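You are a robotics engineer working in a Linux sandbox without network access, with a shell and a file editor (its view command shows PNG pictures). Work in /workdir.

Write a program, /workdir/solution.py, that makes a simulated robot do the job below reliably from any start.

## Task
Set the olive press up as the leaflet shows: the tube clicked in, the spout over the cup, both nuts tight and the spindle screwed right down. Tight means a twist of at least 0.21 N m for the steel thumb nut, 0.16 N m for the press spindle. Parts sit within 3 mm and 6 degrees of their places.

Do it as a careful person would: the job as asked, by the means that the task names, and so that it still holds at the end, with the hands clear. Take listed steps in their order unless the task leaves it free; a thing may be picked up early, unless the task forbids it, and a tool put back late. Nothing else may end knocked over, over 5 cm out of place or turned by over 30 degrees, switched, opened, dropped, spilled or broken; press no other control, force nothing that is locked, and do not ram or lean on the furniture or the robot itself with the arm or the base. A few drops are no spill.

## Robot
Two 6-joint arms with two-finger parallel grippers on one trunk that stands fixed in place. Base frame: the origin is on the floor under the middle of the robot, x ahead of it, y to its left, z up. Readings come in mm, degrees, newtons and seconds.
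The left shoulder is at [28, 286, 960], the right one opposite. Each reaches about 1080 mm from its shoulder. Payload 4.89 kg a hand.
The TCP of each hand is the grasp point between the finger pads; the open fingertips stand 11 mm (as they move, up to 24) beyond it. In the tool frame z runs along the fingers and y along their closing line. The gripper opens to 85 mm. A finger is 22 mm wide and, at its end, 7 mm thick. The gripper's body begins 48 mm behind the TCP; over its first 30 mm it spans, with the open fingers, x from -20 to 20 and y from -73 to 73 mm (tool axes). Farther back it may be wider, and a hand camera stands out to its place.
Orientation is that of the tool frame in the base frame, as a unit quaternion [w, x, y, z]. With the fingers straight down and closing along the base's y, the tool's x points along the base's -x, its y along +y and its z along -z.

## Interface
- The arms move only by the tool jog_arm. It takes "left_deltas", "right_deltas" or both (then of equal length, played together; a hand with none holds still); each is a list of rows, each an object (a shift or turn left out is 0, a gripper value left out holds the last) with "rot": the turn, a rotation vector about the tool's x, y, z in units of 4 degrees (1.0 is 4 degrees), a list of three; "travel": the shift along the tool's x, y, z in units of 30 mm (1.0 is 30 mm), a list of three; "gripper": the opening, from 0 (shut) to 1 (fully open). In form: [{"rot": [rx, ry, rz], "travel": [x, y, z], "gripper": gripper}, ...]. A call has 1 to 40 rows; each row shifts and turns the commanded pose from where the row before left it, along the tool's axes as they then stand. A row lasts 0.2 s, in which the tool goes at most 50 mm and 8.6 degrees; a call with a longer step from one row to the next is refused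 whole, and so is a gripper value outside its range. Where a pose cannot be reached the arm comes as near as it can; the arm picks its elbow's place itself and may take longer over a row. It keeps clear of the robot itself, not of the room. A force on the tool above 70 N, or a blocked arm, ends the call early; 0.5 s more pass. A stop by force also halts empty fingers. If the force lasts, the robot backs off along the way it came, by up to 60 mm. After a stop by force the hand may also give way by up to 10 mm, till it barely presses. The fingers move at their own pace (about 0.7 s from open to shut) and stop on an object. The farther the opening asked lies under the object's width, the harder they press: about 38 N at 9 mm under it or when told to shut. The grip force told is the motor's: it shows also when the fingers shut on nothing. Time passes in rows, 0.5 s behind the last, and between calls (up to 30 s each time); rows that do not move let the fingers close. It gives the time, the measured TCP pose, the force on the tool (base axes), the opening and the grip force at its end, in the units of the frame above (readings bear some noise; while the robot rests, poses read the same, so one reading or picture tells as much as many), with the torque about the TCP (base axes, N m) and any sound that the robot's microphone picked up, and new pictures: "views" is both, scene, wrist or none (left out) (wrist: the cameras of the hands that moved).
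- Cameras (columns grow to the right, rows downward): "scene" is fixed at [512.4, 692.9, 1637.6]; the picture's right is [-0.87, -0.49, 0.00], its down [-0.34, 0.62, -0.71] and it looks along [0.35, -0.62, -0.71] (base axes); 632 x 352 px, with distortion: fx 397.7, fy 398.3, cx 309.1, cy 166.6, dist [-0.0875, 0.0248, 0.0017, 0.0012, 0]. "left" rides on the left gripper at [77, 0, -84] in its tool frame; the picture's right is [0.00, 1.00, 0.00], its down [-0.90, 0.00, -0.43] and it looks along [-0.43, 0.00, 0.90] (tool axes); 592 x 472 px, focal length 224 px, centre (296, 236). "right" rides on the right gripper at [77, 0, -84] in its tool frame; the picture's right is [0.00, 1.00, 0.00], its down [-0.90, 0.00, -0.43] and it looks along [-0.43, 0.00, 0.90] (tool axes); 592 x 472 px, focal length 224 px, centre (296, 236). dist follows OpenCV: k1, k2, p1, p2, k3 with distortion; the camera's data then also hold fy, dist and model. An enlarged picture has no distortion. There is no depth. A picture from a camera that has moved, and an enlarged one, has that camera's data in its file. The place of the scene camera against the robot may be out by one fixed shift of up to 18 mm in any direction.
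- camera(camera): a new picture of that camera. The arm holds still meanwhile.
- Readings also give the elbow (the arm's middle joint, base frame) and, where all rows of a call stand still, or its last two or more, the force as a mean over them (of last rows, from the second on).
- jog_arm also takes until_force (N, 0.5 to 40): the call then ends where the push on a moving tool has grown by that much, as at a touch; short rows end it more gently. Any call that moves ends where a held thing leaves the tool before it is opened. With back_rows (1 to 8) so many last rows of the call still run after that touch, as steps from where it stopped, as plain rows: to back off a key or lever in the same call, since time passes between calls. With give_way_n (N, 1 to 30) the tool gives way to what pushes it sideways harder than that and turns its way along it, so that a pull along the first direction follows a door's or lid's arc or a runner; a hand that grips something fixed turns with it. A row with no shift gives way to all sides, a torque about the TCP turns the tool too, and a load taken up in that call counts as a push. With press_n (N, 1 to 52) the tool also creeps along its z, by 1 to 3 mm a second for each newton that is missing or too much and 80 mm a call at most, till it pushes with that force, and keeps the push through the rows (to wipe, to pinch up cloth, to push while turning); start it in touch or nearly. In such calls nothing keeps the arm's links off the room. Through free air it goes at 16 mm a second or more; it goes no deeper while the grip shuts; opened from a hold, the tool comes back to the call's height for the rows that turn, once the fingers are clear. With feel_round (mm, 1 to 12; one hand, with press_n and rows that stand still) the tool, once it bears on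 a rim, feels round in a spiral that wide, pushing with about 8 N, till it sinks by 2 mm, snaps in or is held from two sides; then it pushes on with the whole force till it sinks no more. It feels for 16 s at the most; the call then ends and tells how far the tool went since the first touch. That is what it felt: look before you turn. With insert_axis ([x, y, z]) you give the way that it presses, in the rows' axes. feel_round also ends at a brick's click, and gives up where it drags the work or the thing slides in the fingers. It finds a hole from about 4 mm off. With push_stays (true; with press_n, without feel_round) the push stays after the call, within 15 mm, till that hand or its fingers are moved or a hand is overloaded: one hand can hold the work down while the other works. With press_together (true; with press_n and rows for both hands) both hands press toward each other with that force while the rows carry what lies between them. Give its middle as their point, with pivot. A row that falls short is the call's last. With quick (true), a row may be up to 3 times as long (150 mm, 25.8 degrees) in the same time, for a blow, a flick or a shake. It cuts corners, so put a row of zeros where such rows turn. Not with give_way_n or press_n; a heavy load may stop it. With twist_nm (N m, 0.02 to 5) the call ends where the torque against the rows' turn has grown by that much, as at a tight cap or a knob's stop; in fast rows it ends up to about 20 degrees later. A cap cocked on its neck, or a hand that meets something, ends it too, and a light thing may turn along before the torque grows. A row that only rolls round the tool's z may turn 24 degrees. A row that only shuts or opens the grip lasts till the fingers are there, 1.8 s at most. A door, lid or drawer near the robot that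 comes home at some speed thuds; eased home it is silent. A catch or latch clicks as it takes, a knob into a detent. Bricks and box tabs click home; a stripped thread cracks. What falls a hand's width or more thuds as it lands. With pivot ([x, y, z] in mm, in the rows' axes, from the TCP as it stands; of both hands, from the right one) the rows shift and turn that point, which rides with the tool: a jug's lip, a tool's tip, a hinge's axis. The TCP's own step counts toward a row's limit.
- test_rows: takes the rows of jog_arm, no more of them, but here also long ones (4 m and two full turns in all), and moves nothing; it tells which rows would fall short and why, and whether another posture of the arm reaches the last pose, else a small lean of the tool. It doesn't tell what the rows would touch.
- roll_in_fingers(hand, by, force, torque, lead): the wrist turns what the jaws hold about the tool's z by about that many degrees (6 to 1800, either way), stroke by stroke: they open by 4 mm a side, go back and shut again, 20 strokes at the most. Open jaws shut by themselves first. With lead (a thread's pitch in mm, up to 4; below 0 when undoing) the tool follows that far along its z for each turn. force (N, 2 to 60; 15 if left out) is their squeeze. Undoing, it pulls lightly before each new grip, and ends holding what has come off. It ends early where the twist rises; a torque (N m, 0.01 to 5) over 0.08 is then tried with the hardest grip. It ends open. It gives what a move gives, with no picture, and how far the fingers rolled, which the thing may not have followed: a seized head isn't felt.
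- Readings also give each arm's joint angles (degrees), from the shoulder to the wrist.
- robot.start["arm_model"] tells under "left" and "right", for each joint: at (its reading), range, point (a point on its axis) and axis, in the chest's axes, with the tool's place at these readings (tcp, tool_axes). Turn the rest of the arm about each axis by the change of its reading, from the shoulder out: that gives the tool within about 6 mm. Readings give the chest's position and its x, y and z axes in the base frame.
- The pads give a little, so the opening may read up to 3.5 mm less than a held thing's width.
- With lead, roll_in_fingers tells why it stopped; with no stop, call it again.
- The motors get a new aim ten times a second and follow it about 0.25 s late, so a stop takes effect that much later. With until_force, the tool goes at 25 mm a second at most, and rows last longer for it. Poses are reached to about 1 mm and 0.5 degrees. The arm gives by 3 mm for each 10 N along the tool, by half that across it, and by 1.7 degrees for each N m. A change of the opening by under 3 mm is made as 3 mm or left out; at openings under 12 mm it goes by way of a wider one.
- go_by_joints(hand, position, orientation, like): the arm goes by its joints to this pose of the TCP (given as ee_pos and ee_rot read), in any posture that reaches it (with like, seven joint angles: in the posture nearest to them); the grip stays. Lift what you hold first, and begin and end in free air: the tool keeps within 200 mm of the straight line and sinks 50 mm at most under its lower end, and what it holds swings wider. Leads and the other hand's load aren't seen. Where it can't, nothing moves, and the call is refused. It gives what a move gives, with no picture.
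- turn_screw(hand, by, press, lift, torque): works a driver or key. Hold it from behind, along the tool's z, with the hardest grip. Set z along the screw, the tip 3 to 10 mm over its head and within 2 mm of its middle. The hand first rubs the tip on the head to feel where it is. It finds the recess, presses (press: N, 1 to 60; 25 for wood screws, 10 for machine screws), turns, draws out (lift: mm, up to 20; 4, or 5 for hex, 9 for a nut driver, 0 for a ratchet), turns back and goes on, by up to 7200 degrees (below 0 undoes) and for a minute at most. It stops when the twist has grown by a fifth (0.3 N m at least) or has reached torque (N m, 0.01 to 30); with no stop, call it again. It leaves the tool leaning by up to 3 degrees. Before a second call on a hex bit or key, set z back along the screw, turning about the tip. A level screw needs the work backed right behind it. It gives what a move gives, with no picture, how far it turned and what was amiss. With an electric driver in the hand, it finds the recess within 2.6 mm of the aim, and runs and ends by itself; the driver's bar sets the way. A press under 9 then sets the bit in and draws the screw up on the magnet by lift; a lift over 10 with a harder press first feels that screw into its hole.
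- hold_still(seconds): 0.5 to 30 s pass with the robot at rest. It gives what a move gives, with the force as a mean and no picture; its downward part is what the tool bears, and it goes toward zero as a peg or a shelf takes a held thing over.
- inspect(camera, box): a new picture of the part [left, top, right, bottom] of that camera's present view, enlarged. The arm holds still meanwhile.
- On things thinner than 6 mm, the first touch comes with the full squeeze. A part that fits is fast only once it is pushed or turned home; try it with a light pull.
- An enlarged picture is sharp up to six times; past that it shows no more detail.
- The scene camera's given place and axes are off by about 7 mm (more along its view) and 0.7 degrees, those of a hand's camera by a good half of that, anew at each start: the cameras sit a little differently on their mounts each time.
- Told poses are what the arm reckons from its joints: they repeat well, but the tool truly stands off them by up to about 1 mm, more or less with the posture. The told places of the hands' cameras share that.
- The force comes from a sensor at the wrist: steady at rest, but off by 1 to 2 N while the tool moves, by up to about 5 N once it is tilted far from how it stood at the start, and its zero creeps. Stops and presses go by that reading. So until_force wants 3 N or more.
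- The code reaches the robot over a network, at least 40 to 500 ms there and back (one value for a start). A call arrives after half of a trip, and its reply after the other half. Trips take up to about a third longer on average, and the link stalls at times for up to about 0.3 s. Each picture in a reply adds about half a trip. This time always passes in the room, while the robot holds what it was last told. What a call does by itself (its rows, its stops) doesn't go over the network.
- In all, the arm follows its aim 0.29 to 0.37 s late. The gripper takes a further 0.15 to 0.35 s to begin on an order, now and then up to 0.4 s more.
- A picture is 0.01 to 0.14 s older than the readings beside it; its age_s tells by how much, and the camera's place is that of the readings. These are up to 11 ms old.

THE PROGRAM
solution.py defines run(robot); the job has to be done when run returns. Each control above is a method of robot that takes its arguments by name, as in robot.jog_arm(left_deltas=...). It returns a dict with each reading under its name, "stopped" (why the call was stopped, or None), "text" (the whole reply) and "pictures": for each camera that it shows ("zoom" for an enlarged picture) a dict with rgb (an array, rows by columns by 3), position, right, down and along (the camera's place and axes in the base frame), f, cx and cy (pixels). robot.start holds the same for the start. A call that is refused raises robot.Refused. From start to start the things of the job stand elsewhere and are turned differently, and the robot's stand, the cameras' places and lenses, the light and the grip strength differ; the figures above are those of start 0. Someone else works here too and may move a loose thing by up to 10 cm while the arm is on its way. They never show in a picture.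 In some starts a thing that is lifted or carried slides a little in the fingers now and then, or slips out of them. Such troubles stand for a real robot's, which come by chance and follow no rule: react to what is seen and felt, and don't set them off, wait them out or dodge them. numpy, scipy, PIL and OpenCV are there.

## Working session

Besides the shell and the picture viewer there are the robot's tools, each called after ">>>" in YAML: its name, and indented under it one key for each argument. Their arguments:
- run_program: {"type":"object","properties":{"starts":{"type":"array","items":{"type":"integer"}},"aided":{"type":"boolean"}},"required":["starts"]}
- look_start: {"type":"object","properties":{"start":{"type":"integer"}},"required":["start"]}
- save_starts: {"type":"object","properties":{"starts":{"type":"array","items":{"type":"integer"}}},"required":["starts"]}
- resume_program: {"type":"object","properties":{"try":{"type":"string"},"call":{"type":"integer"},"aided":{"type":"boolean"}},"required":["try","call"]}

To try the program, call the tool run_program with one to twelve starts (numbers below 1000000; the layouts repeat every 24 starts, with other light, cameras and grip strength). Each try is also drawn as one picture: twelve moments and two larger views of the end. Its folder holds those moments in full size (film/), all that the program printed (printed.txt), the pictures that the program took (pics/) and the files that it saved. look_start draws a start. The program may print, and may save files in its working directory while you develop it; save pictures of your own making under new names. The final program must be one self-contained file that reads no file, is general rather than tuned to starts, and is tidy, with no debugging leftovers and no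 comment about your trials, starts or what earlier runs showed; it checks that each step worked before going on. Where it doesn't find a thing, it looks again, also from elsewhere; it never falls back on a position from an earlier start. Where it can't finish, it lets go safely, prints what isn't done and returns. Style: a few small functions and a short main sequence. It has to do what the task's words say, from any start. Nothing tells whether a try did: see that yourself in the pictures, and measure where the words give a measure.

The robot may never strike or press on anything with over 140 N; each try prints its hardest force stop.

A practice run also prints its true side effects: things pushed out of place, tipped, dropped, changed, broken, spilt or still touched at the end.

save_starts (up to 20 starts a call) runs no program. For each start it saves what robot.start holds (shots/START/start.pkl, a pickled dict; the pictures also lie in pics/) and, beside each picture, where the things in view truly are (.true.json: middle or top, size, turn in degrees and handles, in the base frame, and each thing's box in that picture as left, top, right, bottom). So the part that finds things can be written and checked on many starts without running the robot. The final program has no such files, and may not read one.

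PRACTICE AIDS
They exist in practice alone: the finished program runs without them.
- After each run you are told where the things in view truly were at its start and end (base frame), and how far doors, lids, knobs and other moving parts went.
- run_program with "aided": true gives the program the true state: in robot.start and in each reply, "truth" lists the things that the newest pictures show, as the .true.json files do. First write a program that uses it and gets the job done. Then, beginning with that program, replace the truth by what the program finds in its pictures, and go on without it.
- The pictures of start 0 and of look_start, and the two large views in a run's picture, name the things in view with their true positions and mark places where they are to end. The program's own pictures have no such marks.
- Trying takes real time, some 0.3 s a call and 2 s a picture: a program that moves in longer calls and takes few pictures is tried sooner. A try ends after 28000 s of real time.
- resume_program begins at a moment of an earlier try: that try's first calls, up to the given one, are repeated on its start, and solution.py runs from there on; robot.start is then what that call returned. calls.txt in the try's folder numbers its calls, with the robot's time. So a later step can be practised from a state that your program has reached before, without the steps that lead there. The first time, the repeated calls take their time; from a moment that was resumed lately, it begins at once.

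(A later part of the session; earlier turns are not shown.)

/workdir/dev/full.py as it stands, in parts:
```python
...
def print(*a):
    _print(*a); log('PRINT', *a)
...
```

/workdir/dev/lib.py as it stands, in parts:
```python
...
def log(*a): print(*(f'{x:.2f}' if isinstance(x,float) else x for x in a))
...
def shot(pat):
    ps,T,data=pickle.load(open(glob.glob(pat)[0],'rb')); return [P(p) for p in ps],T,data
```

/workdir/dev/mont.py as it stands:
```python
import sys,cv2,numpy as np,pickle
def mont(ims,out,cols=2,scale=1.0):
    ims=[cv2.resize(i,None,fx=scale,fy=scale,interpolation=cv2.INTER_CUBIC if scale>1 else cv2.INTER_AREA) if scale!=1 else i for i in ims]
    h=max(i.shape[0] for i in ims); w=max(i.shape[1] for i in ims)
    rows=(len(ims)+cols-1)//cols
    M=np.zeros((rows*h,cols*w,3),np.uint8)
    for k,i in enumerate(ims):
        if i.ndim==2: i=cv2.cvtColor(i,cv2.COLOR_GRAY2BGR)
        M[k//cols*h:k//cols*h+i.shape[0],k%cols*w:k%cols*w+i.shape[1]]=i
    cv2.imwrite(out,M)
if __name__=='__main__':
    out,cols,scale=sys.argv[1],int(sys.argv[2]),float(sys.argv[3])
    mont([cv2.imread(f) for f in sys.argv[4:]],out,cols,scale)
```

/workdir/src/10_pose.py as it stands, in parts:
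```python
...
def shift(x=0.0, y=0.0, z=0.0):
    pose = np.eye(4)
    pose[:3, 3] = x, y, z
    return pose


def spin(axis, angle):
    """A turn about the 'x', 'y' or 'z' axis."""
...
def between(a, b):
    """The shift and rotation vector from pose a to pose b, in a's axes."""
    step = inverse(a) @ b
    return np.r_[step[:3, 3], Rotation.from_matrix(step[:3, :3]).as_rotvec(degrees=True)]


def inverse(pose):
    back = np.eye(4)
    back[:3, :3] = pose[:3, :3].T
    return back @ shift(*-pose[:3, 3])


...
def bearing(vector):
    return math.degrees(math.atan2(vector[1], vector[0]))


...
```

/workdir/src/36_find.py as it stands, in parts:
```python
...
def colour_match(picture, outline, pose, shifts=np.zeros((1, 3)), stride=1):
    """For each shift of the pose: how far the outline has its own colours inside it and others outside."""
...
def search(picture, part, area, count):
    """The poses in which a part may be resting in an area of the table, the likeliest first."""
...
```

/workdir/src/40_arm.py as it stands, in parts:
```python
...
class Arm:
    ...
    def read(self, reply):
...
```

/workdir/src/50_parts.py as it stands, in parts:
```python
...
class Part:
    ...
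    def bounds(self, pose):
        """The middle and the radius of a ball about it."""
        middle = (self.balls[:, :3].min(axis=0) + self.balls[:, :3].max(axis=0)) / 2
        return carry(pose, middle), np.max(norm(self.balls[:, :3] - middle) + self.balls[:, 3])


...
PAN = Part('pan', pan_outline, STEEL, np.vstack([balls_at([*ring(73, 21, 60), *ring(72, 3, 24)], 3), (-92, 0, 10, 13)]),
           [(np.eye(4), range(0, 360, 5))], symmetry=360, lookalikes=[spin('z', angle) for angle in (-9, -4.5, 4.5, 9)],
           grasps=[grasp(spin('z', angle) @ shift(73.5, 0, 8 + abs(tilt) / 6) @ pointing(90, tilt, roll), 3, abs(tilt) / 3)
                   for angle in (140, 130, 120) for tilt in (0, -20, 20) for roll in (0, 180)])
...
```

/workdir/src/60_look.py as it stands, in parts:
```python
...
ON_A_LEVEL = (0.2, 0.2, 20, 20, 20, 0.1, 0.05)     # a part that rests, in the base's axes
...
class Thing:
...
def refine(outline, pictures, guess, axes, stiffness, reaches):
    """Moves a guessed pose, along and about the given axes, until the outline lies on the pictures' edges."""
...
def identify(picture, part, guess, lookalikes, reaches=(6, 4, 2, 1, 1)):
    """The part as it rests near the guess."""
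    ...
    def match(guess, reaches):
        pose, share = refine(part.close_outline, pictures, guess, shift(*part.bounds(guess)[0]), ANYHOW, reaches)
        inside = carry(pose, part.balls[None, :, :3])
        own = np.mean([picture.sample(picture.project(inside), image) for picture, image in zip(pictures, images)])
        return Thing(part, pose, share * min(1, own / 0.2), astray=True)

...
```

View /workdir/runs/037_start94/f0081_round.jpg

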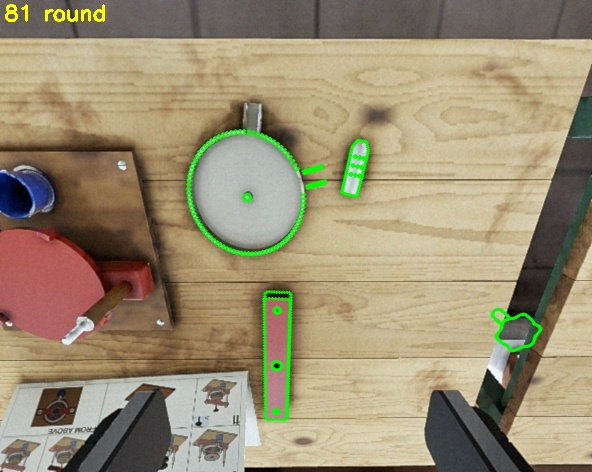

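```bash
cd /workdir && grep -h "closer pan\|seen pan" runs/03[4-7]_start*/log.txt | awk '{print $3,$NF}' | sort -k1,1 -k2,2n | awk '{printf "%s %.2f; ", $1,$2}'; echo; grep -h "sits pan" runs/03[4-7]_start*/log.txt | cut -c1-130
```

```text
closer 0.50; closer 0.53; closer 0.61; closer 0.64; closer 0.66; closer 0.70; closer 0.77; closer 0.77; closer 0.78; closer 0.79; closer 0.81; closer 0.81; closer 0.82; closer 0.83; closer 0.85; closer 0.88; closer 0.89; closer 0.90; closer 0.91; closer 0.91; closer 0.91; closer 0.92; closer 0.92; closer 0.92; closer 0.92; closer 0.93; closer 0.93; closer 0.93; closer 0.93; closer 0.94; closer 0.94; closer 0.95; closer 0.95; closer 0.97; closer 0.97; closer 0.98; seen 0.17; seen 0.42; seen 0.45; seen 0.53; seen 0.55; seen 0.57; seen 0.58; seen 0.60; seen 0.61; seen 0.64; seen 0.68; seen 0.70; seen 0.71; seen 0.71; seen 0.72; seen 0.73; seen 0.74; seen 0.74; seen 0.74; seen 0.76; seen 0.76; seen 0.77; seen 0.78; seen 0.79; seen 0.79; seen 0.79; seen 0.79; seen 0.80; seen 0.81; seen 0.82; seen 0.82; seen 0.82; seen 0.84; seen 0.84; seen 0.86; seen 0.88; 
[124 296s] sits pan [-1.24  0.64 -0.07 -0.09  0.15  0.28] 0.91 [(855, -48, 822, -90, 0)]
[109 248s] sits pan [-0.09  0.06  0.1   0.03 -0.06  0.02] 0.90 [(856, -99, 822, -90, 0)]
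[113 224s] sits pan [ 0.25 -0.24 -0.03  0.01 -0.06 -0.07] 0.92 [(857, -49, 822, -90, 0)]
[112 217s] sits pan [-0.01 -0.95 -0.1  -0.01 -0.12  0.16] 0.92 [(856, -100, 822, -90, 0)]
[114 231s] sits pan [-0.66  0.3   0.07 -0.   -0.04  0.03] 0.91 [(856, 1, 822, -90, 0)]
[105 214s] sits pan [-0.99 -0.07 -0.18  0.03  0.02  0.52] 0.90 [(855, 1, 822, -90, 0)]
[112 227s] sits pan [-0.34 -0.33 -0.12 -0.14 -0.05  0.27] 0.89 [(856, 51, 822, -90, 0)]
[111 244s] sits pan [-0.35  0.44 -0.17  0.01 -0.07 -0.15] 0.91 [(856, 1, 822, -90, 0)]
[119 246s] sits pan [ 0.08 -0.6  -0.03 -0.09 -0.1  -0.04] 0.89 [(856, 1, 822, -90, 0)]
[118 251s] sits pan [-1.2  -1.08  0.28  0.   -0.02 -0.16] 0.89 [(855, -99, 822, -90, 0)]
[115 238s] sits pan [-0.54  0.27  0.2  -0.04 -0.04 -0.01] 0.90 [(856, -49, 822, -90, 0)]
[106 204s] sits pan [-0.77 -0.05  0.37  0.02 -0.04  0.06] 0.90 [(855, 51, 822, -90, 0)]
[116 235s] sits pan [-0.06 -0.02  0.38  0.04 -0.11  0.03] 0.90 [(856, -49, 822, -90, 0)]
[113 220s] sits pan [-0.   -0.42  0.15  0.1  -0.08  0.17] 0.89 [(856, -50, 822, -90, 0)]
[104 209s] sits pan [-0.78  0.67  0.    0.03  0.01  0.12] 0.88 [(855, 52, 822, -90, 0)]
[111 233s] sits pan [ 0.48 -0.49 -0.05 -0.04 -0.05 -0.26] 0.92 [(857, -49, 822, -90, 0)]
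[115 230s] sits pan [ 0.42 -0.45  0.12 -0.01  0.03 -0.17] 0.88 [(857, 1, 822, -90, 0)]
[134 274s] sits pan [ 0.13 -0.98  0.27  0.04 -0.18 -0.19] 0.88 [(857, 0, 822, -90, 0)]
[116 246s] sits pan [-1.37 -1.64 -0.21  0.03  0.02  0.81] 0.90 [(855, 0, 822, -89, 0)]
[118 229s] sits pan [ 0.11 -0.34  0.04 -0.02 -0.08  0.14] 0.90 [(857, -99, 822, -90, 0)]
[114 267s] sits pan [-0.72  0.73  0.14 -0.08 -0.08  0.17] 0.93 [(905, -48, 822, -90, 0)]
[113 214s] sits pan [ 0.06 -0.58  0.38  0.09 -0.14  0.29] 0.88 [(857, -50, 822, -90, 0)]
[115 276s] sits pan [-1.35 -1.07  0.1  -0.06 -0.01  0.09] 0.91 [(855, -100, 822, -90, 0)]
[111 237s] sits pan [-0.41 -0.19 -0.13  0.05 -0.03 -0.01] 0.89 [(856, 1, 822, -90, 0)]
[115 255s] sits pan [-1.2  -0.92  0.02  0.08 -0.09  0.21] 0.91 [(855, 0, 822, -90, 0)]
[142 382s] sits pan [-0.58 -0.18  0.34 -0.04 -0.01  0.1 ] 0.89 [(856, -49, 822, -90, 0)]
[110 222s] sits pan [-1.11  0.31 -0.04 -0.07 -0.04  0.15] 0.88 [(855, 51, 822, -90, 0)]
[111 248s] sits pan [ 0.49 -0.2  -0.03 -0.09 -0.06 -0.13] 0.92 [(856, 1, 822, -90, 0)]
[112 281s] sits pan [-0.95  0.45  0.02  0.03 -0.12 -0.17] 0.91 [(855, 2, 822, -90, 0)]
[118 275s] sits pan [-0.78 -0.37  0.28 -0.02  0.03  0.48] 0.90 [(856, 1, 822, -90, 0)]
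[119 303s] sits pan [-1.73 -2.46  0.71  0.13 -0.08  0.5 ] 0.90 [(855, -1, 822, -90, 0)]
[140 375s] sits pan [-2.57 -2.46 -0.26 -0.3   0.45  0.21] 0.82 [(855, -1, 822, -90, 0)]
[169 454s] sits pan [-1.2  -1.63  0.4   0.12 -0.09  0.53] 0.89 [(855, 0, 822, -90, 0)]
[113 258s] sits pan [-0.99 -0.59 -0.18 -0.03 -0.03  0.16] 0.90 [(855, -100, 822, -90, 0)]
[107 236s] sits pan [-1.58  0.4   0.17  0.03 -0.01  0.37] 0.90 [(855, -49, 822, -90, 0)]
[115 278s] sits pan [ 0.03 -0.92 -0.11 -0.08 -0.04 -0.23] 0.85 [(857, -49, 822, -90, 0)]
[113 241s] sits pan [ -0.38   0.86  -0.15  -0.05   0.02 -17.78] 0.74 [(862, -60, 822, -36, 0)]
[134 300s] sits pan [-0.61  0.77  0.43  0.12 -0.16 53.69] 0.94 [(862, -60, 822, -36, 0)]
[162 369s] sits pan [-0.33 -1.09  0.16 -0.09 -0.16 -0.23] 0.90 [(856, -50, 822, -90, 0)]
[123 303s] sits pan [-1.56 -0.47  0.36 -0.03 -0.01 -0.08] 0.89 [(855, 51, 822, -90, 0)]
```

```bash
cd /workdir && cat > dev/pan1.py <<'E'
import sys,time; sys.path.insert(0,'/workdir/dev')
from lib import *
fs=sorted(glob.glob('/workdir/runs/03[4-7]_start*/f*_look_pan.pkl'))
fs=fs[int(sys.argv[1])::2]
for f in fs:
    ps,T,guess=shot(f); t0=time.time()
    res=[]
    for a in range(0,360,6):
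        t=identify(ps[0],PAN,guess@spin('z',a),())
        res.append((t.mark,bearing((inverse(T[0])@t.pose)[:,0])))
    res.sort(reverse=True)
    other=[r for r in res if abs((r[1]-res[0][1]+180)%360-180)>4][0]
    print(f[14:],'best %.2f %.1f  next %.2f %.1f'%(*res[0],*other),'%.0fs'%(time.time()-t0),flush=True)
E
(python3 dev/pan1.py 0 > /tmp/p0.txt &  python3 dev/pan1.py 1 > /tmp/p1.txt; wait); paste /tmp/p0.txt /tmp/p1.txt | cut -c1-170
```

```text
034_start48/f0097_look_pan.pkl best 0.90 0.0  next 0.74 10.7 4s	034_start48/f0101_look_pan.pkl best 0.71 0.0  next 0.66 -107.7 4s
034_start55/f0078_look_pan.pkl best 0.64 -0.6  next 0.59 9.8 4s	034_start55/f0082_look_pan.pkl best 0.72 -0.0  next 0.59 -119.7 4s
034_start57/f0084_look_pan.pkl best 0.77 0.0  next 0.61 -10.2 4s	034_start57/f0088_look_pan.pkl best 0.80 0.0  next 0.72 -5.0 4s
034_start58/f0079_look_pan.pkl best 0.95 -0.0  next 0.75 10.4 4s	034_start58/f0083_look_pan.pkl best 0.81 -0.0  next 0.64 -127.0 4s
034_start59/f0082_look_pan.pkl best 0.77 0.0  next 0.62 10.5 4s	034_start59/f0086_look_pan.pkl best 0.61 0.0  next 0.55 -114.1 4s
034_start60/f0077_look_pan.pkl best 0.61 -0.0  next 0.51 10.2 4s	034_start60/f0081_look_pan.pkl best 0.58 -103.9  next 0.58 -119.2 4s
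034_start62/f0083_look_pan.pkl best 0.97 0.0  next 0.76 -5.3 4s	034_start62/f0087_look_pan.pkl best 0.75 0.0  next 0.67 -113.2 4s
034_start63/f0080_look_pan.pkl best 0.94 0.0  next 0.89 162.1 4s	034_start63/f0084_look_pan.pkl best 0.55 0.0  next 0.40 -107.2 4s
034_start65/f0085_look_pan.pkl best 0.82 -0.0  next 0.68 -10.0 4s	034_start65/f0090_look_pan.pkl best 0.68 0.5  next 0.65 -106.1 4s
034_start67/f0083_look_pan.pkl best 0.89 -0.0  next 0.74 10.4 4s	034_start67/f0087_look_pan.pkl best 0.80 0.5  next 0.65 -124.2 4s
034_start68/f0084_look_pan.pkl best 0.92 0.0  next 0.72 10.2 4s	034_start68/f0088_look_pan.pkl best 0.76 0.0  next 0.67 -103.5 4s
034_start71/f0078_look_pan.pkl best 0.88 -0.0  next 0.71 10.0 4s	034_start71/f0082_look_pan.pkl best 0.73 0.0  next 0.67 -107.8 4s
036_start72/f0084_look_pan.pkl best 0.83 -0.0  next 0.66 10.5 4s	036_start72/f0088_look_pan.pkl best 0.60 -0.0  next 0.57 -110.0 4s
036_start73/f0080_look_pan.pkl best 0.91 0.0  next 0.73 -10.2 4s	036_start73/f0084_look_pan.pkl best 0.79 0.0  next 0.70 -102.8 4s
036_start74/f0077_look_pan.pkl best 0.78 -0.0  next 0.64 11.0 4s	036_start74/f0081_look_pan.pkl best 0.64 -0.0  next 0.62 -114.5 4s
036_start75/f0082_look_pan.pkl best 0.93 0.0  next 0.75 10.4 4s	036_start75/f0086_look_pan.pkl best 0.82 0.0  next 0.69 -115.0 4s
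036_start76/f0083_look_pan.pkl best 0.81 -0.0  next 0.64 -124.3 4s	036_start76/f0087_look_pan.pkl best 0.79 0.0  next 0.70 -7.0 4s
036_start77/f0104_look_pan.pkl best 0.95 0.4  next 0.70 -166.7 4s	036_start77/f0108_look_pan.pkl best 0.71 -0.0  next 0.65 -10.4 4s
036_start78/f0084_look_pan.pkl best 0.93 0.0  next 0.77 10.6 4s	036_start78/f0088_look_pan.pkl best 0.79 -0.0  next 0.67 -106.1 4s
036_start79/f0084_look_pan.pkl best 0.93 -0.5  next 0.76 10.2 4s	036_start79/f0088_look_pan.pkl best 0.78 0.0  next 0.57 -135.9 4s
036_start80/f0083_look_pan.pkl best 0.98 0.0  next 0.73 -5.0 4s	036_start80/f0087_look_pan.pkl best 0.53 -0.0  next 0.48 17.9 4s
036_start81/f0078_look_pan.pkl best 0.85 -0.0  next 0.62 -10.2 4s	036_start81/f0082_look_pan.pkl best 0.74 0.0  next 0.70 5.8 4s
036_start82/f0079_look_pan.pkl best 0.95 0.0  next 0.77 10.5 4s	036_start82/f0083_look_pan.pkl best 0.84 0.0  next 0.68 -132.1 4s
036_start83/f0078_look_pan.pkl best 0.93 0.0  next 0.75 10.5 4s	036_start83/f0082_look_pan.pkl best 0.82 -0.0  next 0.67 -114.1 4s
037_start84/f0083_look_pan.pkl best 0.94 0.0  next 0.74 10.1 4s	037_start84/f0087_look_pan.pkl best 0.79 0.0  next 0.68 -112.7 4s
037_start85/f0081_look_pan.pkl best 0.79 -0.0  next 0.67 10.6 4s	037_start85/f0085_look_pan.pkl best 0.76 0.4  next 0.70 -114.1 4s
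037_start86/f0077_look_pan.pkl best 0.53 -0.0  next 0.44 -9.8 4s	037_start86/f0081_look_pan.pkl best 0.42 0.0  next 0.41 -108.0 4s
037_start87/f0080_look_pan.pkl best 0.64 -0.0  next 0.62 159.6 4s	037_start87/f0084_look_pan.pkl best 0.17 -0.0  next 0.16 10.2 4s
037_start88/f0081_look_pan.pkl best 0.92 -0.0  next 0.76 10.2 4s	037_start88/f0085_look_pan.pkl best 0.74 0.0  next 0.67 -107.1 4s
037_start89/f0083_look_pan.pkl best 0.92 0.0  next 0.75 -10.5 4s	037_start89/f0087_look_pan.pkl best 0.68 -0.0  next 0.61 -113.3 4s
037_start90/f0085_look_pan.pkl best 0.97 0.0  next 0.72 10.6 4s	037_start90/f0089_look_pan.pkl best 0.86 -0.0  next 0.70 -119.2 4s
037_start91/f0080_look_pan.pkl best 0.92 -0.5  next 0.75 9.9 4s	037_start91/f0084_look_pan.pkl best 0.88 -0.0  next 0.70 -126.2 4s
037_start92/f0077_look_pan.pkl best 0.91 -0.0  next 0.69 -10.2 4s	037_start92/f0081_look_pan.pkl best 0.84 0.0  next 0.72 -108.9 4s
037_start93/f0080_look_pan.pkl best 0.81 0.6  next 0.68 11.0 4s	037_start93/f0084_look_pan.pkl best 0.74 0.0  next 0.71 -114.0 4s
037_start94/f0082_look_pan.pkl best 0.72 63.3  next 0.59 74.9 4s	037_start94/f0087_look_pan.pkl best 0.59 60.7  next 0.52 -109.0 4s
037_start95/f0091_look_pan.pkl best 0.70 -0.0  next 0.55 -9.9 4s	037_start95/f0095_look_pan.pkl best 0.58 0.0  next 0.54 -108.2 4s
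```

```bash
cd /workdir && grep -B3 -A8 "TROUBLE" runs/037_start87/log.txt | grep -v "   down" | cut -c1-200; grep -B3 -A8 "TROUBLE" runs/037_start88/log.txt | cut -c1-200; for p in cup pan tube mat disc block beam nut spindle; do echo -n "$p: "; grep -h "seen $p" runs/03[4-7]_start*/log.txt | awk '{print $NF}' | sort -n | head -8 | awk '{printf "%.2f ", $1}'; echo -n " | closer "; grep -h "closer $p" runs/03[4-7]_start*/log.txt | awk '{print $NF}' | sort -n | head -8 | awk '{printf "%.2f ", $1}'; echo; done; cat dev/mont.py
```

```text
[414 819s] plan block right plan_move 101.40 [  5.  35. 110. 160.  91.   5.] [ 19.  57.  46. 118.  90.  -1.]
[418 831s] seen block [ 0.81 -0.09  0.   -0.    0.   -0.  ] 0.8343261
[423 841s] PRINT Mishap: the fingers missed the block.
[423 841s] TROUBLE the fingers missed the block [(722, -205, 758, 91, 0)]
[429 850s] round right nut [ 794. -255.] 0.82; nut [ 684. -348.] 0.58; spindle [ 796. -526.] 0.44; block [ 720. -206.] 0.41; stand [ 747. -413.] 1.00;
[430 850s] closer block [ 720.14 -205.86  740.  ] 0.4910645
[430 850s] plan block right plan_move 101.45 [  6.  39. 102. 155.  89.  -3.] [ 19.  57.  46. 118.  90.  -1.]
[434 862s] seen block [ 0.46  0.73  0.   -0.    0.   -0.  ] 0.68419605
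[441 875s] grip block 46.40 [-1.1 -0.7  0.7]
[446 884s] hold block [ 0.    1.3   0.1   0.51 -0.06 -0.14] 0.90
--
[913 1839s] plan spindle right plan_move 100.53 [-28.  53.  68. 103.  69.  98.] [ 24.  50.  70. 173. 110.  15.]
[917 1852s] seen spindle [-0.42  0.64 -0.54  0.08  0.02 17.86] 0.7375555
[917 1852s] PRINT Mishap: the spindle is no longer where it was.
[917 1852s] TROUBLE the spindle is no longer where it was [(799, -526, 757, -30, 74)]
[922 1862s] round right spindle [ 798. -526.] 0.53; stand [ 747. -413.] 1.00;
[923 1862s] closer spindle [ 814.18 -496.29  747.5 ] 0.45139837
[923 1862s] plan spindle right plan_move 101.45 [-35.  49.  92. 139.  44.  81.] [ 22.  50.  53. 129. 100.  19.]
[927 1874s] seen spindle [-0.25  0.77 -1.14 -0.3   0.01 -5.77] 0.85173917
[934 1887s] grip spindle 54.90 [-0.3  0.4  0.7]
[939 1899s] hold spindle [ 0.93  0.3  -0.36  0.29 -0.5   0.49] 0.72
[277 580s] plan disc right plan_move 93.63 [-15.  54.  56. -22. -74. -14.] [ 14.  48.  87.  46. -73. -90.]
[283 605s] seen disc [-0.43 -0.36  0.39  0.02 -0.02 -0.  ] 0.1280363
[283 605s] PRINT Mishap: the disc is no longer where it was.
[283 605s] TROUBLE the disc is no longer where it was [(952, -435, 806, 6, 90)]
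[291 622s] round right mat [ 932. -281.] 0.68; mat [ 938. -332.] 0.56; nut [ 655. -415.] 0.54; nut [ 797. -337.] 0.49; spindle [ 812. -497.] 0.48; block [ 718. -209.] 0.35; disc [ 949. -435.] 0.24; st
[292 622s] closer disc [ 950.01 -435.43  807.  ] 0.49620688
[292 622s] plan disc right plan_move 93.62 [-15.  54.  56. -22. -74. -14.] [ 14.  48.  87.  46. -73. -90.]
[298 646s] seen disc [-0.46 -0.38 -0.03  0.   -0.01 -0.  ] 0.15980111
[303 655s] grip disc 3.80 [-0.6  0.1  0.8]
[308 666s] hold disc [-0.68  0.39  1.2   0.42 -0.   -0.13] 0.98
[312 673s]    down 24 [ 0.29 -0.09 24.07] [0.3 0.2 0.4]
[313 674s]    down 21 [ 0.19 -0.09 20.47] [0.3 0.1 0.1]
cup: 0.62 0.64 0.68 0.68 0.70 0.70 0.71 0.71  | closer 0.60 0.62 0.63 0.63 0.64 0.65 0.65 0.66 
pan: 0.17 0.42 0.45 0.53 0.55 0.57 0.58 0.60  | closer 0.50 0.53 0.61 0.64 0.66 0.70 0.77 0.77 
tube: 0.42 0.45 0.46 0.47 0.48 0.49 0.52 0.52  | closer 0.45 0.47 0.48 0.50 0.50 0.51 0.54 0.56 
mat: 0.00 0.00 0.00 0.01 0.05 0.06 0.37 0.37  | closer 0.11 0.12 0.12 0.13 0.13 0.13 0.14 0.15 
disc: 0.13 0.16 0.16 0.24 0.28 0.30 0.30 0.31  | closer 0.24 0.27 0.40 0.41 0.41 0.43 0.44 0.44 
block: 0.68 0.73 0.76 0.77 0.79 0.79 0.82 0.83  | closer 0.48 0.49 0.53 0.53 0.53 0.54 0.56 0.57 
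beam: 0.00 0.35 0.37 0.39 0.40 0.41 0.42 0.45  | closer 0.44 0.50 0.53 0.56 0.58 0.58 0.59 0.60 
nut: 0.56 0.72 0.78 0.79 0.79 0.79 0.79 0.79  | closer 0.12 0.44 0.45 0.49 0.50 0.51 0.53 0.63 
spindle: 0.27 0.40 0.44 0.46 0.48 0.49 0.50 0.52  | closer 0.33 0.41 0.42 0.42 0.43 0.44 0.44 0.45 
import sys,cv2,numpy as np,pickle
def mont(ims,out,cols=2,scale=1.0):
    ims=[cv2.resize(i,None,fx=scale,fy=scale,interpolation=cv2.INTER_CUBIC if scale>1 else cv2.INTER_AREA) if scale!=1 else i for i in ims]
    h=max(i.shape[0] for i in ims); w=max(i.shape[1] for i in ims)
    rows=(len(ims)+cols-1)//cols
    M=np.zeros((rows*h,cols*w,3),np.uint8)
    for k,i in enumerate(ims):
        if i.ndim==2: i=cv2.cvtColor(i,cv2.COLOR_GRAY2BGR)
        M[k//cols*h:k//cols*h+i.shape[0],k%cols*w:k%cols*w+i.shape[1]]=i
    cv2.imwrite(out,M)
if __name__=='__main__':
    out,cols,scale=sys.argv[1],int(sys.argv[2]),float(sys.argv[3])
    mont([cv2.imread(f) for f in sys.argv[4:]],out,cols,scale)
```

View /workdir/runs/037_start87/f0084_look_pan.jpg

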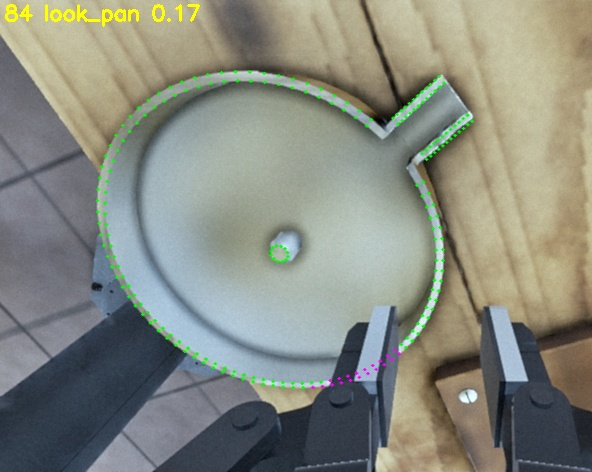

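```bash
cd /workdir && cat > dev/seen1.py <<'E'
import sys,re; sys.path.insert(0,'/workdir/dev')
from lib import *
for d in sorted(glob.glob('/workdir/runs/03[4-7]_start*')):
    L=open(d+'/log.txt').read().split('\n')
    for i,l in enumerate(L):
        m=re.match(r'\[(\d+) \d+s\] (seen|closer) (\w+) .* ([\d.e-]+)$',l)
        if m and float(m[4])<0.36:
            fs=glob.glob(f'{d}/f{int(m[1]):04d}_look_{m[3]}.pkl')
            if not fs: continue
            ps,T,guess=shot(fs[0]); part=globals()[m[3].upper()]
            pose,share=refine(part.outline,ps,T[0],shift(*part.bounds(guess)[0]),ON_A_LEVEL,(1,))
            print(d[14:],m[1],m[2],m[3],'share %.2f colour %.2f'%(share,colour_match(ps[0],part.outline,T[0])[0]),between(guess,T[0]).round(1),'|',L[i+1][10:70])
E
python3 dev/seen1.py
```

```text
034_start57 575 seen beam share 0.21 colour 0.00 [-1.4 -1.9 -0.  -0.  -0.  -0.8] | ] PRINT Mishap: the beam is no longer where it was.
034_start58 443 closer mat share 0.20 colour 0.73 [ 0.  -0.3 -0.6  0.2  0.   0. ] |  round left beam [972. 230.] 0.87; spindle [937. 561.] 0.17;
034_start58 484 closer mat share 0.22 colour 0.72 [-0.   0.1 -0.3  0.3  0.   0. ] |  round left beam [973. 230.] 0.85; spindle [937. 560.] 0.19;
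034_start58 523 closer mat share 0.22 colour 0.76 [ 0.  -0.4 -0.6  0.3  0.   0. ] |  round left beam [972. 230.] 0.87; spindle [936. 560.] 0.17;
034_start58 563 closer mat share 0.22 colour 0.70 [ 0.   0.7 -1.9 -0.5 -0.   0. ] | ] round left beam [972. 230.] 0.85; spindle [935. 560.] 0.17
034_start58 602 closer mat share 0.32 colour 0.46 [-0.   0.1  3.1 -5.4  0.  -0. ] | ] round left beam [973. 230.] 0.83; spindle [939. 560.] 0.19
034_start58 616 closer mat share 0.33 colour 0.50 [-0.  -0.1  3.2 -5.4  0.  -0. ] | ] round left beam [972. 230.] 0.84; spindle [938. 561.] 0.20
034_start58 653 closer mat share 0.22 colour 0.72 [ 0.  -0.5 -0.2  0.3  0.   0. ] | ] round left beam [972. 230.] 0.86; spindle [939. 560.] 0.16
034_start59 977 closer mat share 0.24 colour 0.46 [-0.   0.8  0.2  5.9  0.   0. ] | ] round left beam [969. 320.] 0.87; spindle [939. 664.] 0.17
034_start59 986 closer mat share 0.44 colour 0.69 [ 0.  -1.5  1.4 -6.3 -0.   0. ] | ] plan mat right plan_move 73.51 [ -3.  52.  60. -19. -78. -
034_start59 992 seen mat share 0.34 colour 0.19 [  0.1   0.1 -11.7   3.1  -3.6  -0.1] | ] PRINT Mishap: the mat is no longer where it was.
034_start59 1049 closer mat share 0.24 colour 0.43 [ 0.  -0.8 -2.3  2.6  0.   0. ] | s] round left beam [970. 320.] 0.84;
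034_start59 1058 closer mat share 0.44 colour 0.68 [ 0.  -1.   2.1 -5.6 -0.   0. ] | s] plan mat right plan_move 73.43 [ -3.  52.  60. -20. -77. 
034_start59 1064 seen mat share 0.27 colour 0.16 [-0.3 -0.2 -8.5  0.3 -0.3 -0. ] | s] PRINT Mishap: the mat is no longer where it was.
034_start60 448 closer mat share 0.53 colour 0.52 [-0.  -0.9  0.7  0.5  0.   0. ] |  plan mat right plan_move 75.78 [-12.  49.  64. -17. -78. -1
034_start60 454 seen mat share 0.26 colour 0.03 [ 0.6  0.5 -9.9  1.9 -2.2 -0. ] |  PRINT Mishap: the mat is no longer where it was.
034_start60 521 closer mat share 0.52 colour 0.56 [ 0.   0.1  0.5 -0.   0.  -0. ] | ] plan mat right plan_move 75.76 [-12.  49.  64. -17. -78. -
034_start60 527 seen mat share 0.27 colour 0.01 [ -0.4  -0.3 -12.6  -1.    1.2  -0. ] | ] PRINT Mishap: the mat is no longer where it was.
034_start60 594 closer mat share 0.52 colour 0.57 [ 0.  -0.6  0.3  0.8  0.   0. ] | ] plan mat right plan_move 75.76 [-12.  49.  64. -17. -78. -
034_start60 600 seen mat share 0.22 colour 0.03 [ 0.4  0.4 -9.4  1.4 -1.7 -0. ] | ] PRINT Mishap: the mat is no longer where it was.
034_start60 665 closer mat share 0.51 colour 0.53 [-0.  -0.7  0.5  0.4  0.   0. ] | ] plan mat right plan_move 75.75 [-12.  49.  64. -17. -78. -
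034_start60 671 seen mat share 0.22 colour 0.05 [-0.1 -0.1 -0.1 -0.8  0.9 -0. ] | ] PRINT Mishap: the mat is no longer where it was.
034_start67 206 closer mat share 0.46 colour 0.48 [ 0.  -0.1  0.8  0.2 -0.  -0. ] |  round left beam [917. 221.] 0.94; nut [1009.   65.] 0.16;
034_start67 231 closer mat share 0.44 colour 0.48 [ 0.   0.1  1.   0.1 -0.  -0. ] |  round left beam [917. 221.] 0.95; spindle [870. 553.] 0.20;
034_start67 248 closer mat share 0.59 colour 0.35 [ 0.  -0.1 -0.1  0.6  0.   0. ] |  round left beam [917. 221.] 0.87; nut [990. 141.] 0.16;
034_start67 257 closer mat share 0.43 colour 0.48 [ 0.   0.   0.9  0.1 -0.  -0. ] |  round left beam [917. 221.] 0.95; spindle [874. 552.] 0.17;
034_start67 282 closer mat share 0.44 colour 0.48 [ 0.   0.   1.   0.2 -0.  -0. ] |  round left beam [918. 221.] 0.95; nut [990. 119.] 0.24; spi
034_start67 299 closer mat share 0.44 colour 0.32 [ 0.   0.  -0.1  0.1  0.   0. ] |  round left beam [917. 221.] 0.90; nut [989. 127.] 0.16; nut
034_start67 308 closer mat share 0.46 colour 0.48 [ 0.  -0.   0.8  0.4 -0.  -0. ] |  round left beam [918. 221.] 0.96; spindle [871. 553.] 0.17;
034_start67 325 closer mat share 0.44 colour 0.33 [ 0.  -0.  -0.1  0.3  0.   0. ] |  round left beam [917. 221.] 0.86; nut [1003.  118.] 0.15;
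034_start67 334 closer mat share 0.42 colour 0.48 [ 0.  -0.   1.   0.3 -0.  -0. ] |  round left beam [917. 221.] 0.96; spindle [868. 553.] 0.17;
034_start67 343 closer mat share 0.27 colour 0.38 [ 0.   0.  -0.4 -1.6 -0.   0. ] |  round left beam [917. 221.] 0.77; spindle [938. 561.] 0.20;
034_start67 352 closer mat share 0.44 colour 0.30 [0.  0.  0.1 0.4 0.  0. ] |  round left beam [917. 221.] 0.89;
034_start67 361 closer mat share 0.44 colour 0.48 [ 0.  -0.1  0.7  0.4 -0.  -0. ] |  round left beam [918. 221.] 0.95; spindle [871. 553.] 0.18;
034_start68 745 closer mat share 0.43 colour 0.45 [ 0.  -0.   0.3 -0.1  0.  -0. ] | ] aim off [-0.95  1.12 -0.35  0.15  0.5  -0.41]Traceback (most recent call last):
  File "/workdir/dev/seen1.py", line 4, in <module>
    L=open(d+'/log.txt').read().split('\n')
      ~~~~^^^^^^^^^^^^^^
FileNotFoundError: [Errno 2] No such file or directory: '/workdir/runs/035_start58/log.txt'
```

```bash
cd /workdir && sed -i "s/03\[4-7\]_start/03[6-7]_start/" dev/seen1.py && python3 dev/seen1.py; python3 dev/mont.py /tmp/m.png 2 1 runs/037_start88/f0283_look_disc.jpg runs/037_start88/f0298_look_disc.jpg
```

```text
036_start72 712 closer mat share 0.43 colour 0.60 [-0.   1.5 -0.3  0.9 -0.  -0. ] | ] closer mat [ 905.75 -351.11  807.  ] 0.28182465
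036_start72 713 closer mat share 0.48 colour 0.59 [-0.   2.3 -0.7  2.2  0.   0. ] | ] plan mat right plan_move 75.26 [ -1.  56.  48. -37. -99.  
036_start74 358 closer disc share 0.65 colour 0.41 [-0.   2.   0.1  0.   0.   0. ] |  round left beam [989. 433.] 0.88;
036_start74 373 seen disc share 0.94 colour 0.35 [-0.9 -0.8 -0.6 -0.   0.1 -0. ] |  grip disc 3.80 [-1.1  3.9 -1.1]
036_start74 782 closer nut share 0.38 colour 0.32 [-1.4  0.1 -0.   0.  -0.  -0. ] | ] round left stand [602. 338.] 0.18;
036_start74 942 seen spindle share 0.58 colour 0.46 [-3.9 -0.6 -0.  -0.  -0.  -0.3] | ] grip spindle 55.30 [-1.4  1.7  0.5]
036_start75 279 seen disc share 0.85 colour 0.33 [-1.2 -1.4  1.1 -0.   0.  -0. ] |  grip disc 3.90 [ 0.7  1.7 -1.9]
036_start79 286 seen disc share 0.86 colour 0.35 [-0.4 -0.4  0.7 -0.   0.  -0. ] |  grip disc 4.00 [-2.1  0.4  0.4]
036_start80 320 seen disc share 0.83 colour 0.43 [-0.6 -0.7  1.2 -0.1  0.1 -0. ] |  grip disc 4.10 [ 1.1 -3.2  0.9]
036_start81 351 seen disc share 0.91 colour 0.26 [-0.2 -0.3 -0.2  0.1 -0.1 -0. ] |  grip disc 4.00 [ 1.   1.9 -0.6]
036_start82 276 closer disc share 0.63 colour 0.42 [ 0.  -2.7  0.5 -0.2 -0.   0. ] |  plan disc right plan_move 86.21 [-19.  56.  49. -36. -84.  
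036_start82 282 seen disc share 0.81 colour 0.37 [-1.3  1.5 -1.   1.3  1.1  0. ] |  grip disc 4.00 [ 1.1 -1.5 -0.5]
037_start86 295 seen disc share 0.91 colour 0.31 [-0.8 -0.7  0.2  0.  -0.  -0. ] |  grip disc 4.00 [ 0.8 -2.7 -0.4]
037_start86 503 seen beam share 0.51 colour 0.74 [ 0.4  0.2  0.   0.   0.  -0.1] |  grip beam 39.90 [-2.1  0.4  0.7]
037_start87 84 seen pan share 0.90 colour 0.19 [-0.   0.2  0.  -0.  -0.  -0.6] | grip pan 4.40 [-1.  -1.5  0.5]
037_start88 283 seen disc share 0.85 colour 0.15 [-0.4 -0.4  0.4  0.  -0.  -0. ] |  PRINT Mishap: the disc is no longer where it was.
037_start88 298 seen disc share 0.86 colour 0.19 [-0.5 -0.4 -0.   0.  -0.  -0. ] |  grip disc 3.80 [-0.6  0.1  0.8]
037_start92 287 seen disc share 0.94 colour 0.17 [-0.5 -0.5 -0.1  0.1 -0.1 -0. ] |  grip disc 4.00 [1.4 2.1 1.3]
037_start94 325 seen disc share 0.83 colour 0.43 [ 0.   0.   0.  -0.1  0.  -0. ] |  grip disc 3.80 [-0.8 -1.2  0.8]
037_start94 872 closer spindle share 0.45 colour 0.74 [ 0.2  0.   0.7 -0.4 -0.   5.3] | ] plan spindle right plan_shift 105.53 [-12.  33. 105. 146. 
037_start95 295 seen disc share 0.88 colour 0.37 [-0.9 -1.1  1.3  0.2 -0.1 -0. ] |  grip disc 4.00 [-1.  -0.6  0.2]
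```

View /tmp/m.png

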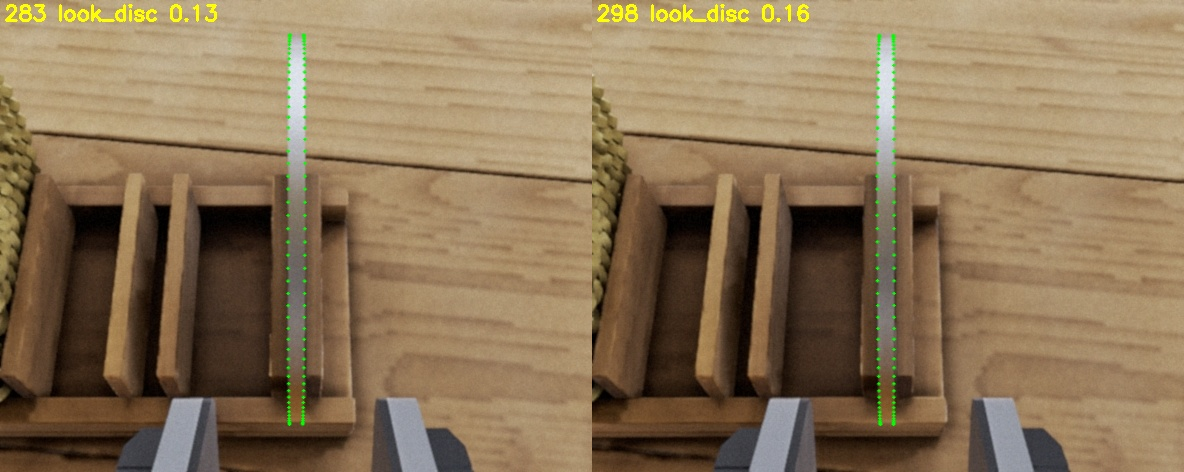

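```bash
cd /workdir && ls runs | cut -c1-3 | uniq -c | tr '\n' ' '; echo; python3 - <<'E'
import glob,re
for d in sorted(glob.glob('/workdir/runs/0[23]*_start*')):
    try: L=open(d+'/log.txt').read().split('\n')
    except: continue
    last=None
    for i,l in enumerate(L):
        m=re.search(r'\] grip (\w+)',l)
        if m: last=(m[1],int(l[1:].split()[0]))
        if 'TEXT' in l and 'left the tool' in l and last:
            nxt=[x for x in L[i:] if '] stray' in x or 'STATE' in x and 'stray' not in x][:1]
            row=re.search(r'row (\d+)',l)
            done=any('STATE' in x and last[0] in x and 'stray' not in x for x in L[i:])
            t=nxt[0].split('[(',1)[-1][-110:] if nxt else ''
            print(d[14:],last[0],'+%d calls'%(int(l[1:].split()[0])-last[1]),'row',row and row[1],'done' if done else 'NOT DONE',t if last[0] in('mat','disc') or not done else '')
E
```

```text
      1 002       1 004       1 005       1 006       1 007       1 008       3 009       3 010       1 011       8 012       1 013       3 014       1 015       1 016       1 017       1 018       1 019       1 020       1 021       1 022       1 023       6 024       1 025       1 026       1 027       6 028       1 029       6 030       6 031       6 032       1 033      12 034       1 035      12 036      12 037 
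024_start0 beam +1 calls row 4 done 
024_start13 tube +4 calls row 16 NOT DONE 
025_start1 nut +1 calls row 4 done 
025_start1 nut +111 calls row 1 NOT DONE 
027_start1 spindle +19 calls row 1 NOT DONE 
027_start1 spindle +31 calls row 1 NOT DONE 
027_start1 spindle +32 calls row 1 NOT DONE 
028_start2 tube +2 calls row 36 NOT DONE 
030_start0 pan +2 calls row 7 done 
030_start3 tube +4 calls row 10 NOT DONE 997, 97, 751, -21, 90)]
031_start0 block +1 calls row 4 NOT DONE 708, -277, 758, -121, 0)]
031_start13 nut +2 calls row 16 done 
031_start2 nut +190 calls row 1 done 
032_start52 block +43 calls row 1 NOT DONE 
032_start52 block +61 calls row 1 NOT DONE 
034_start57 mat +1 calls row 4 done 927, -224, 808, 5, 90), (932, -276, 808, 5, 90), (937, -328, 808, 5, 90), (942, -380, 806, 5, 90)]
034_start58 mat +2 calls row 15 done 824, -304, 808, 20, 90), (847, -350, 808, -160, 90), (869, -101, 819, 56, 180), (874, -452, 808, 20, 90)]
034_start58 mat +2 calls row 21 done 869, -101, 819, 56, 180), (869, -101, 829, 9, 0), (1003, -355, 800, -157, 87), (1036, -226, 800, 47, 90)]
036_start73 beam +7 calls row 8 NOT DONE 1008, 50, 782, 173, 166)]
036_start80 tube +1 calls row 4 done 
036_start80 beam +66 calls row 4 done 
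036_start83 block +2 calls row 8 done 
037_start84 mat +1 calls row 6 done 907, -196, 808, 5, 90), (911, -248, 808, 5, 90), (916, -300, 806, 5, 90), (921, -352, 808, 5, 90)]
037_start84 mat +2 calls row 5 done 868, -1, 819, 57, 180), (868, -1, 829, 5, 0), (885, -159, 820, -62, 41), (921, -351, 808, 5, 90)]
037_start84 nut +2 calls row 9 done 
037_start85 pan +1 calls row 4 done 
037_start86 mat +1 calls row 6 done 867, 49, 829, 56, 180), (868, 49, 819, 3, 0), (868, 49, 843, -5, 0), (918, -214, 808, -168, 90)]
037_start89 mat +1 calls row 5 done 916, -337, 808, 1, 90), (920, -233, 806, 1, 90), (922, -285, 806, 1, 90), (924, -389, 806, 1, 90)]
037_start89 block +1 calls row 4 done 
037_start90 tube +2 calls row 16 done 
037_start92 beam +1 calls row 4 done 
037_start94 mat +1 calls row 6 done 869, -51, 819, 64, 180), (869, -51, 829, 67, 180), (869, -51, 843, 46, 180), (906, -441, 807, 160, 90)]
```

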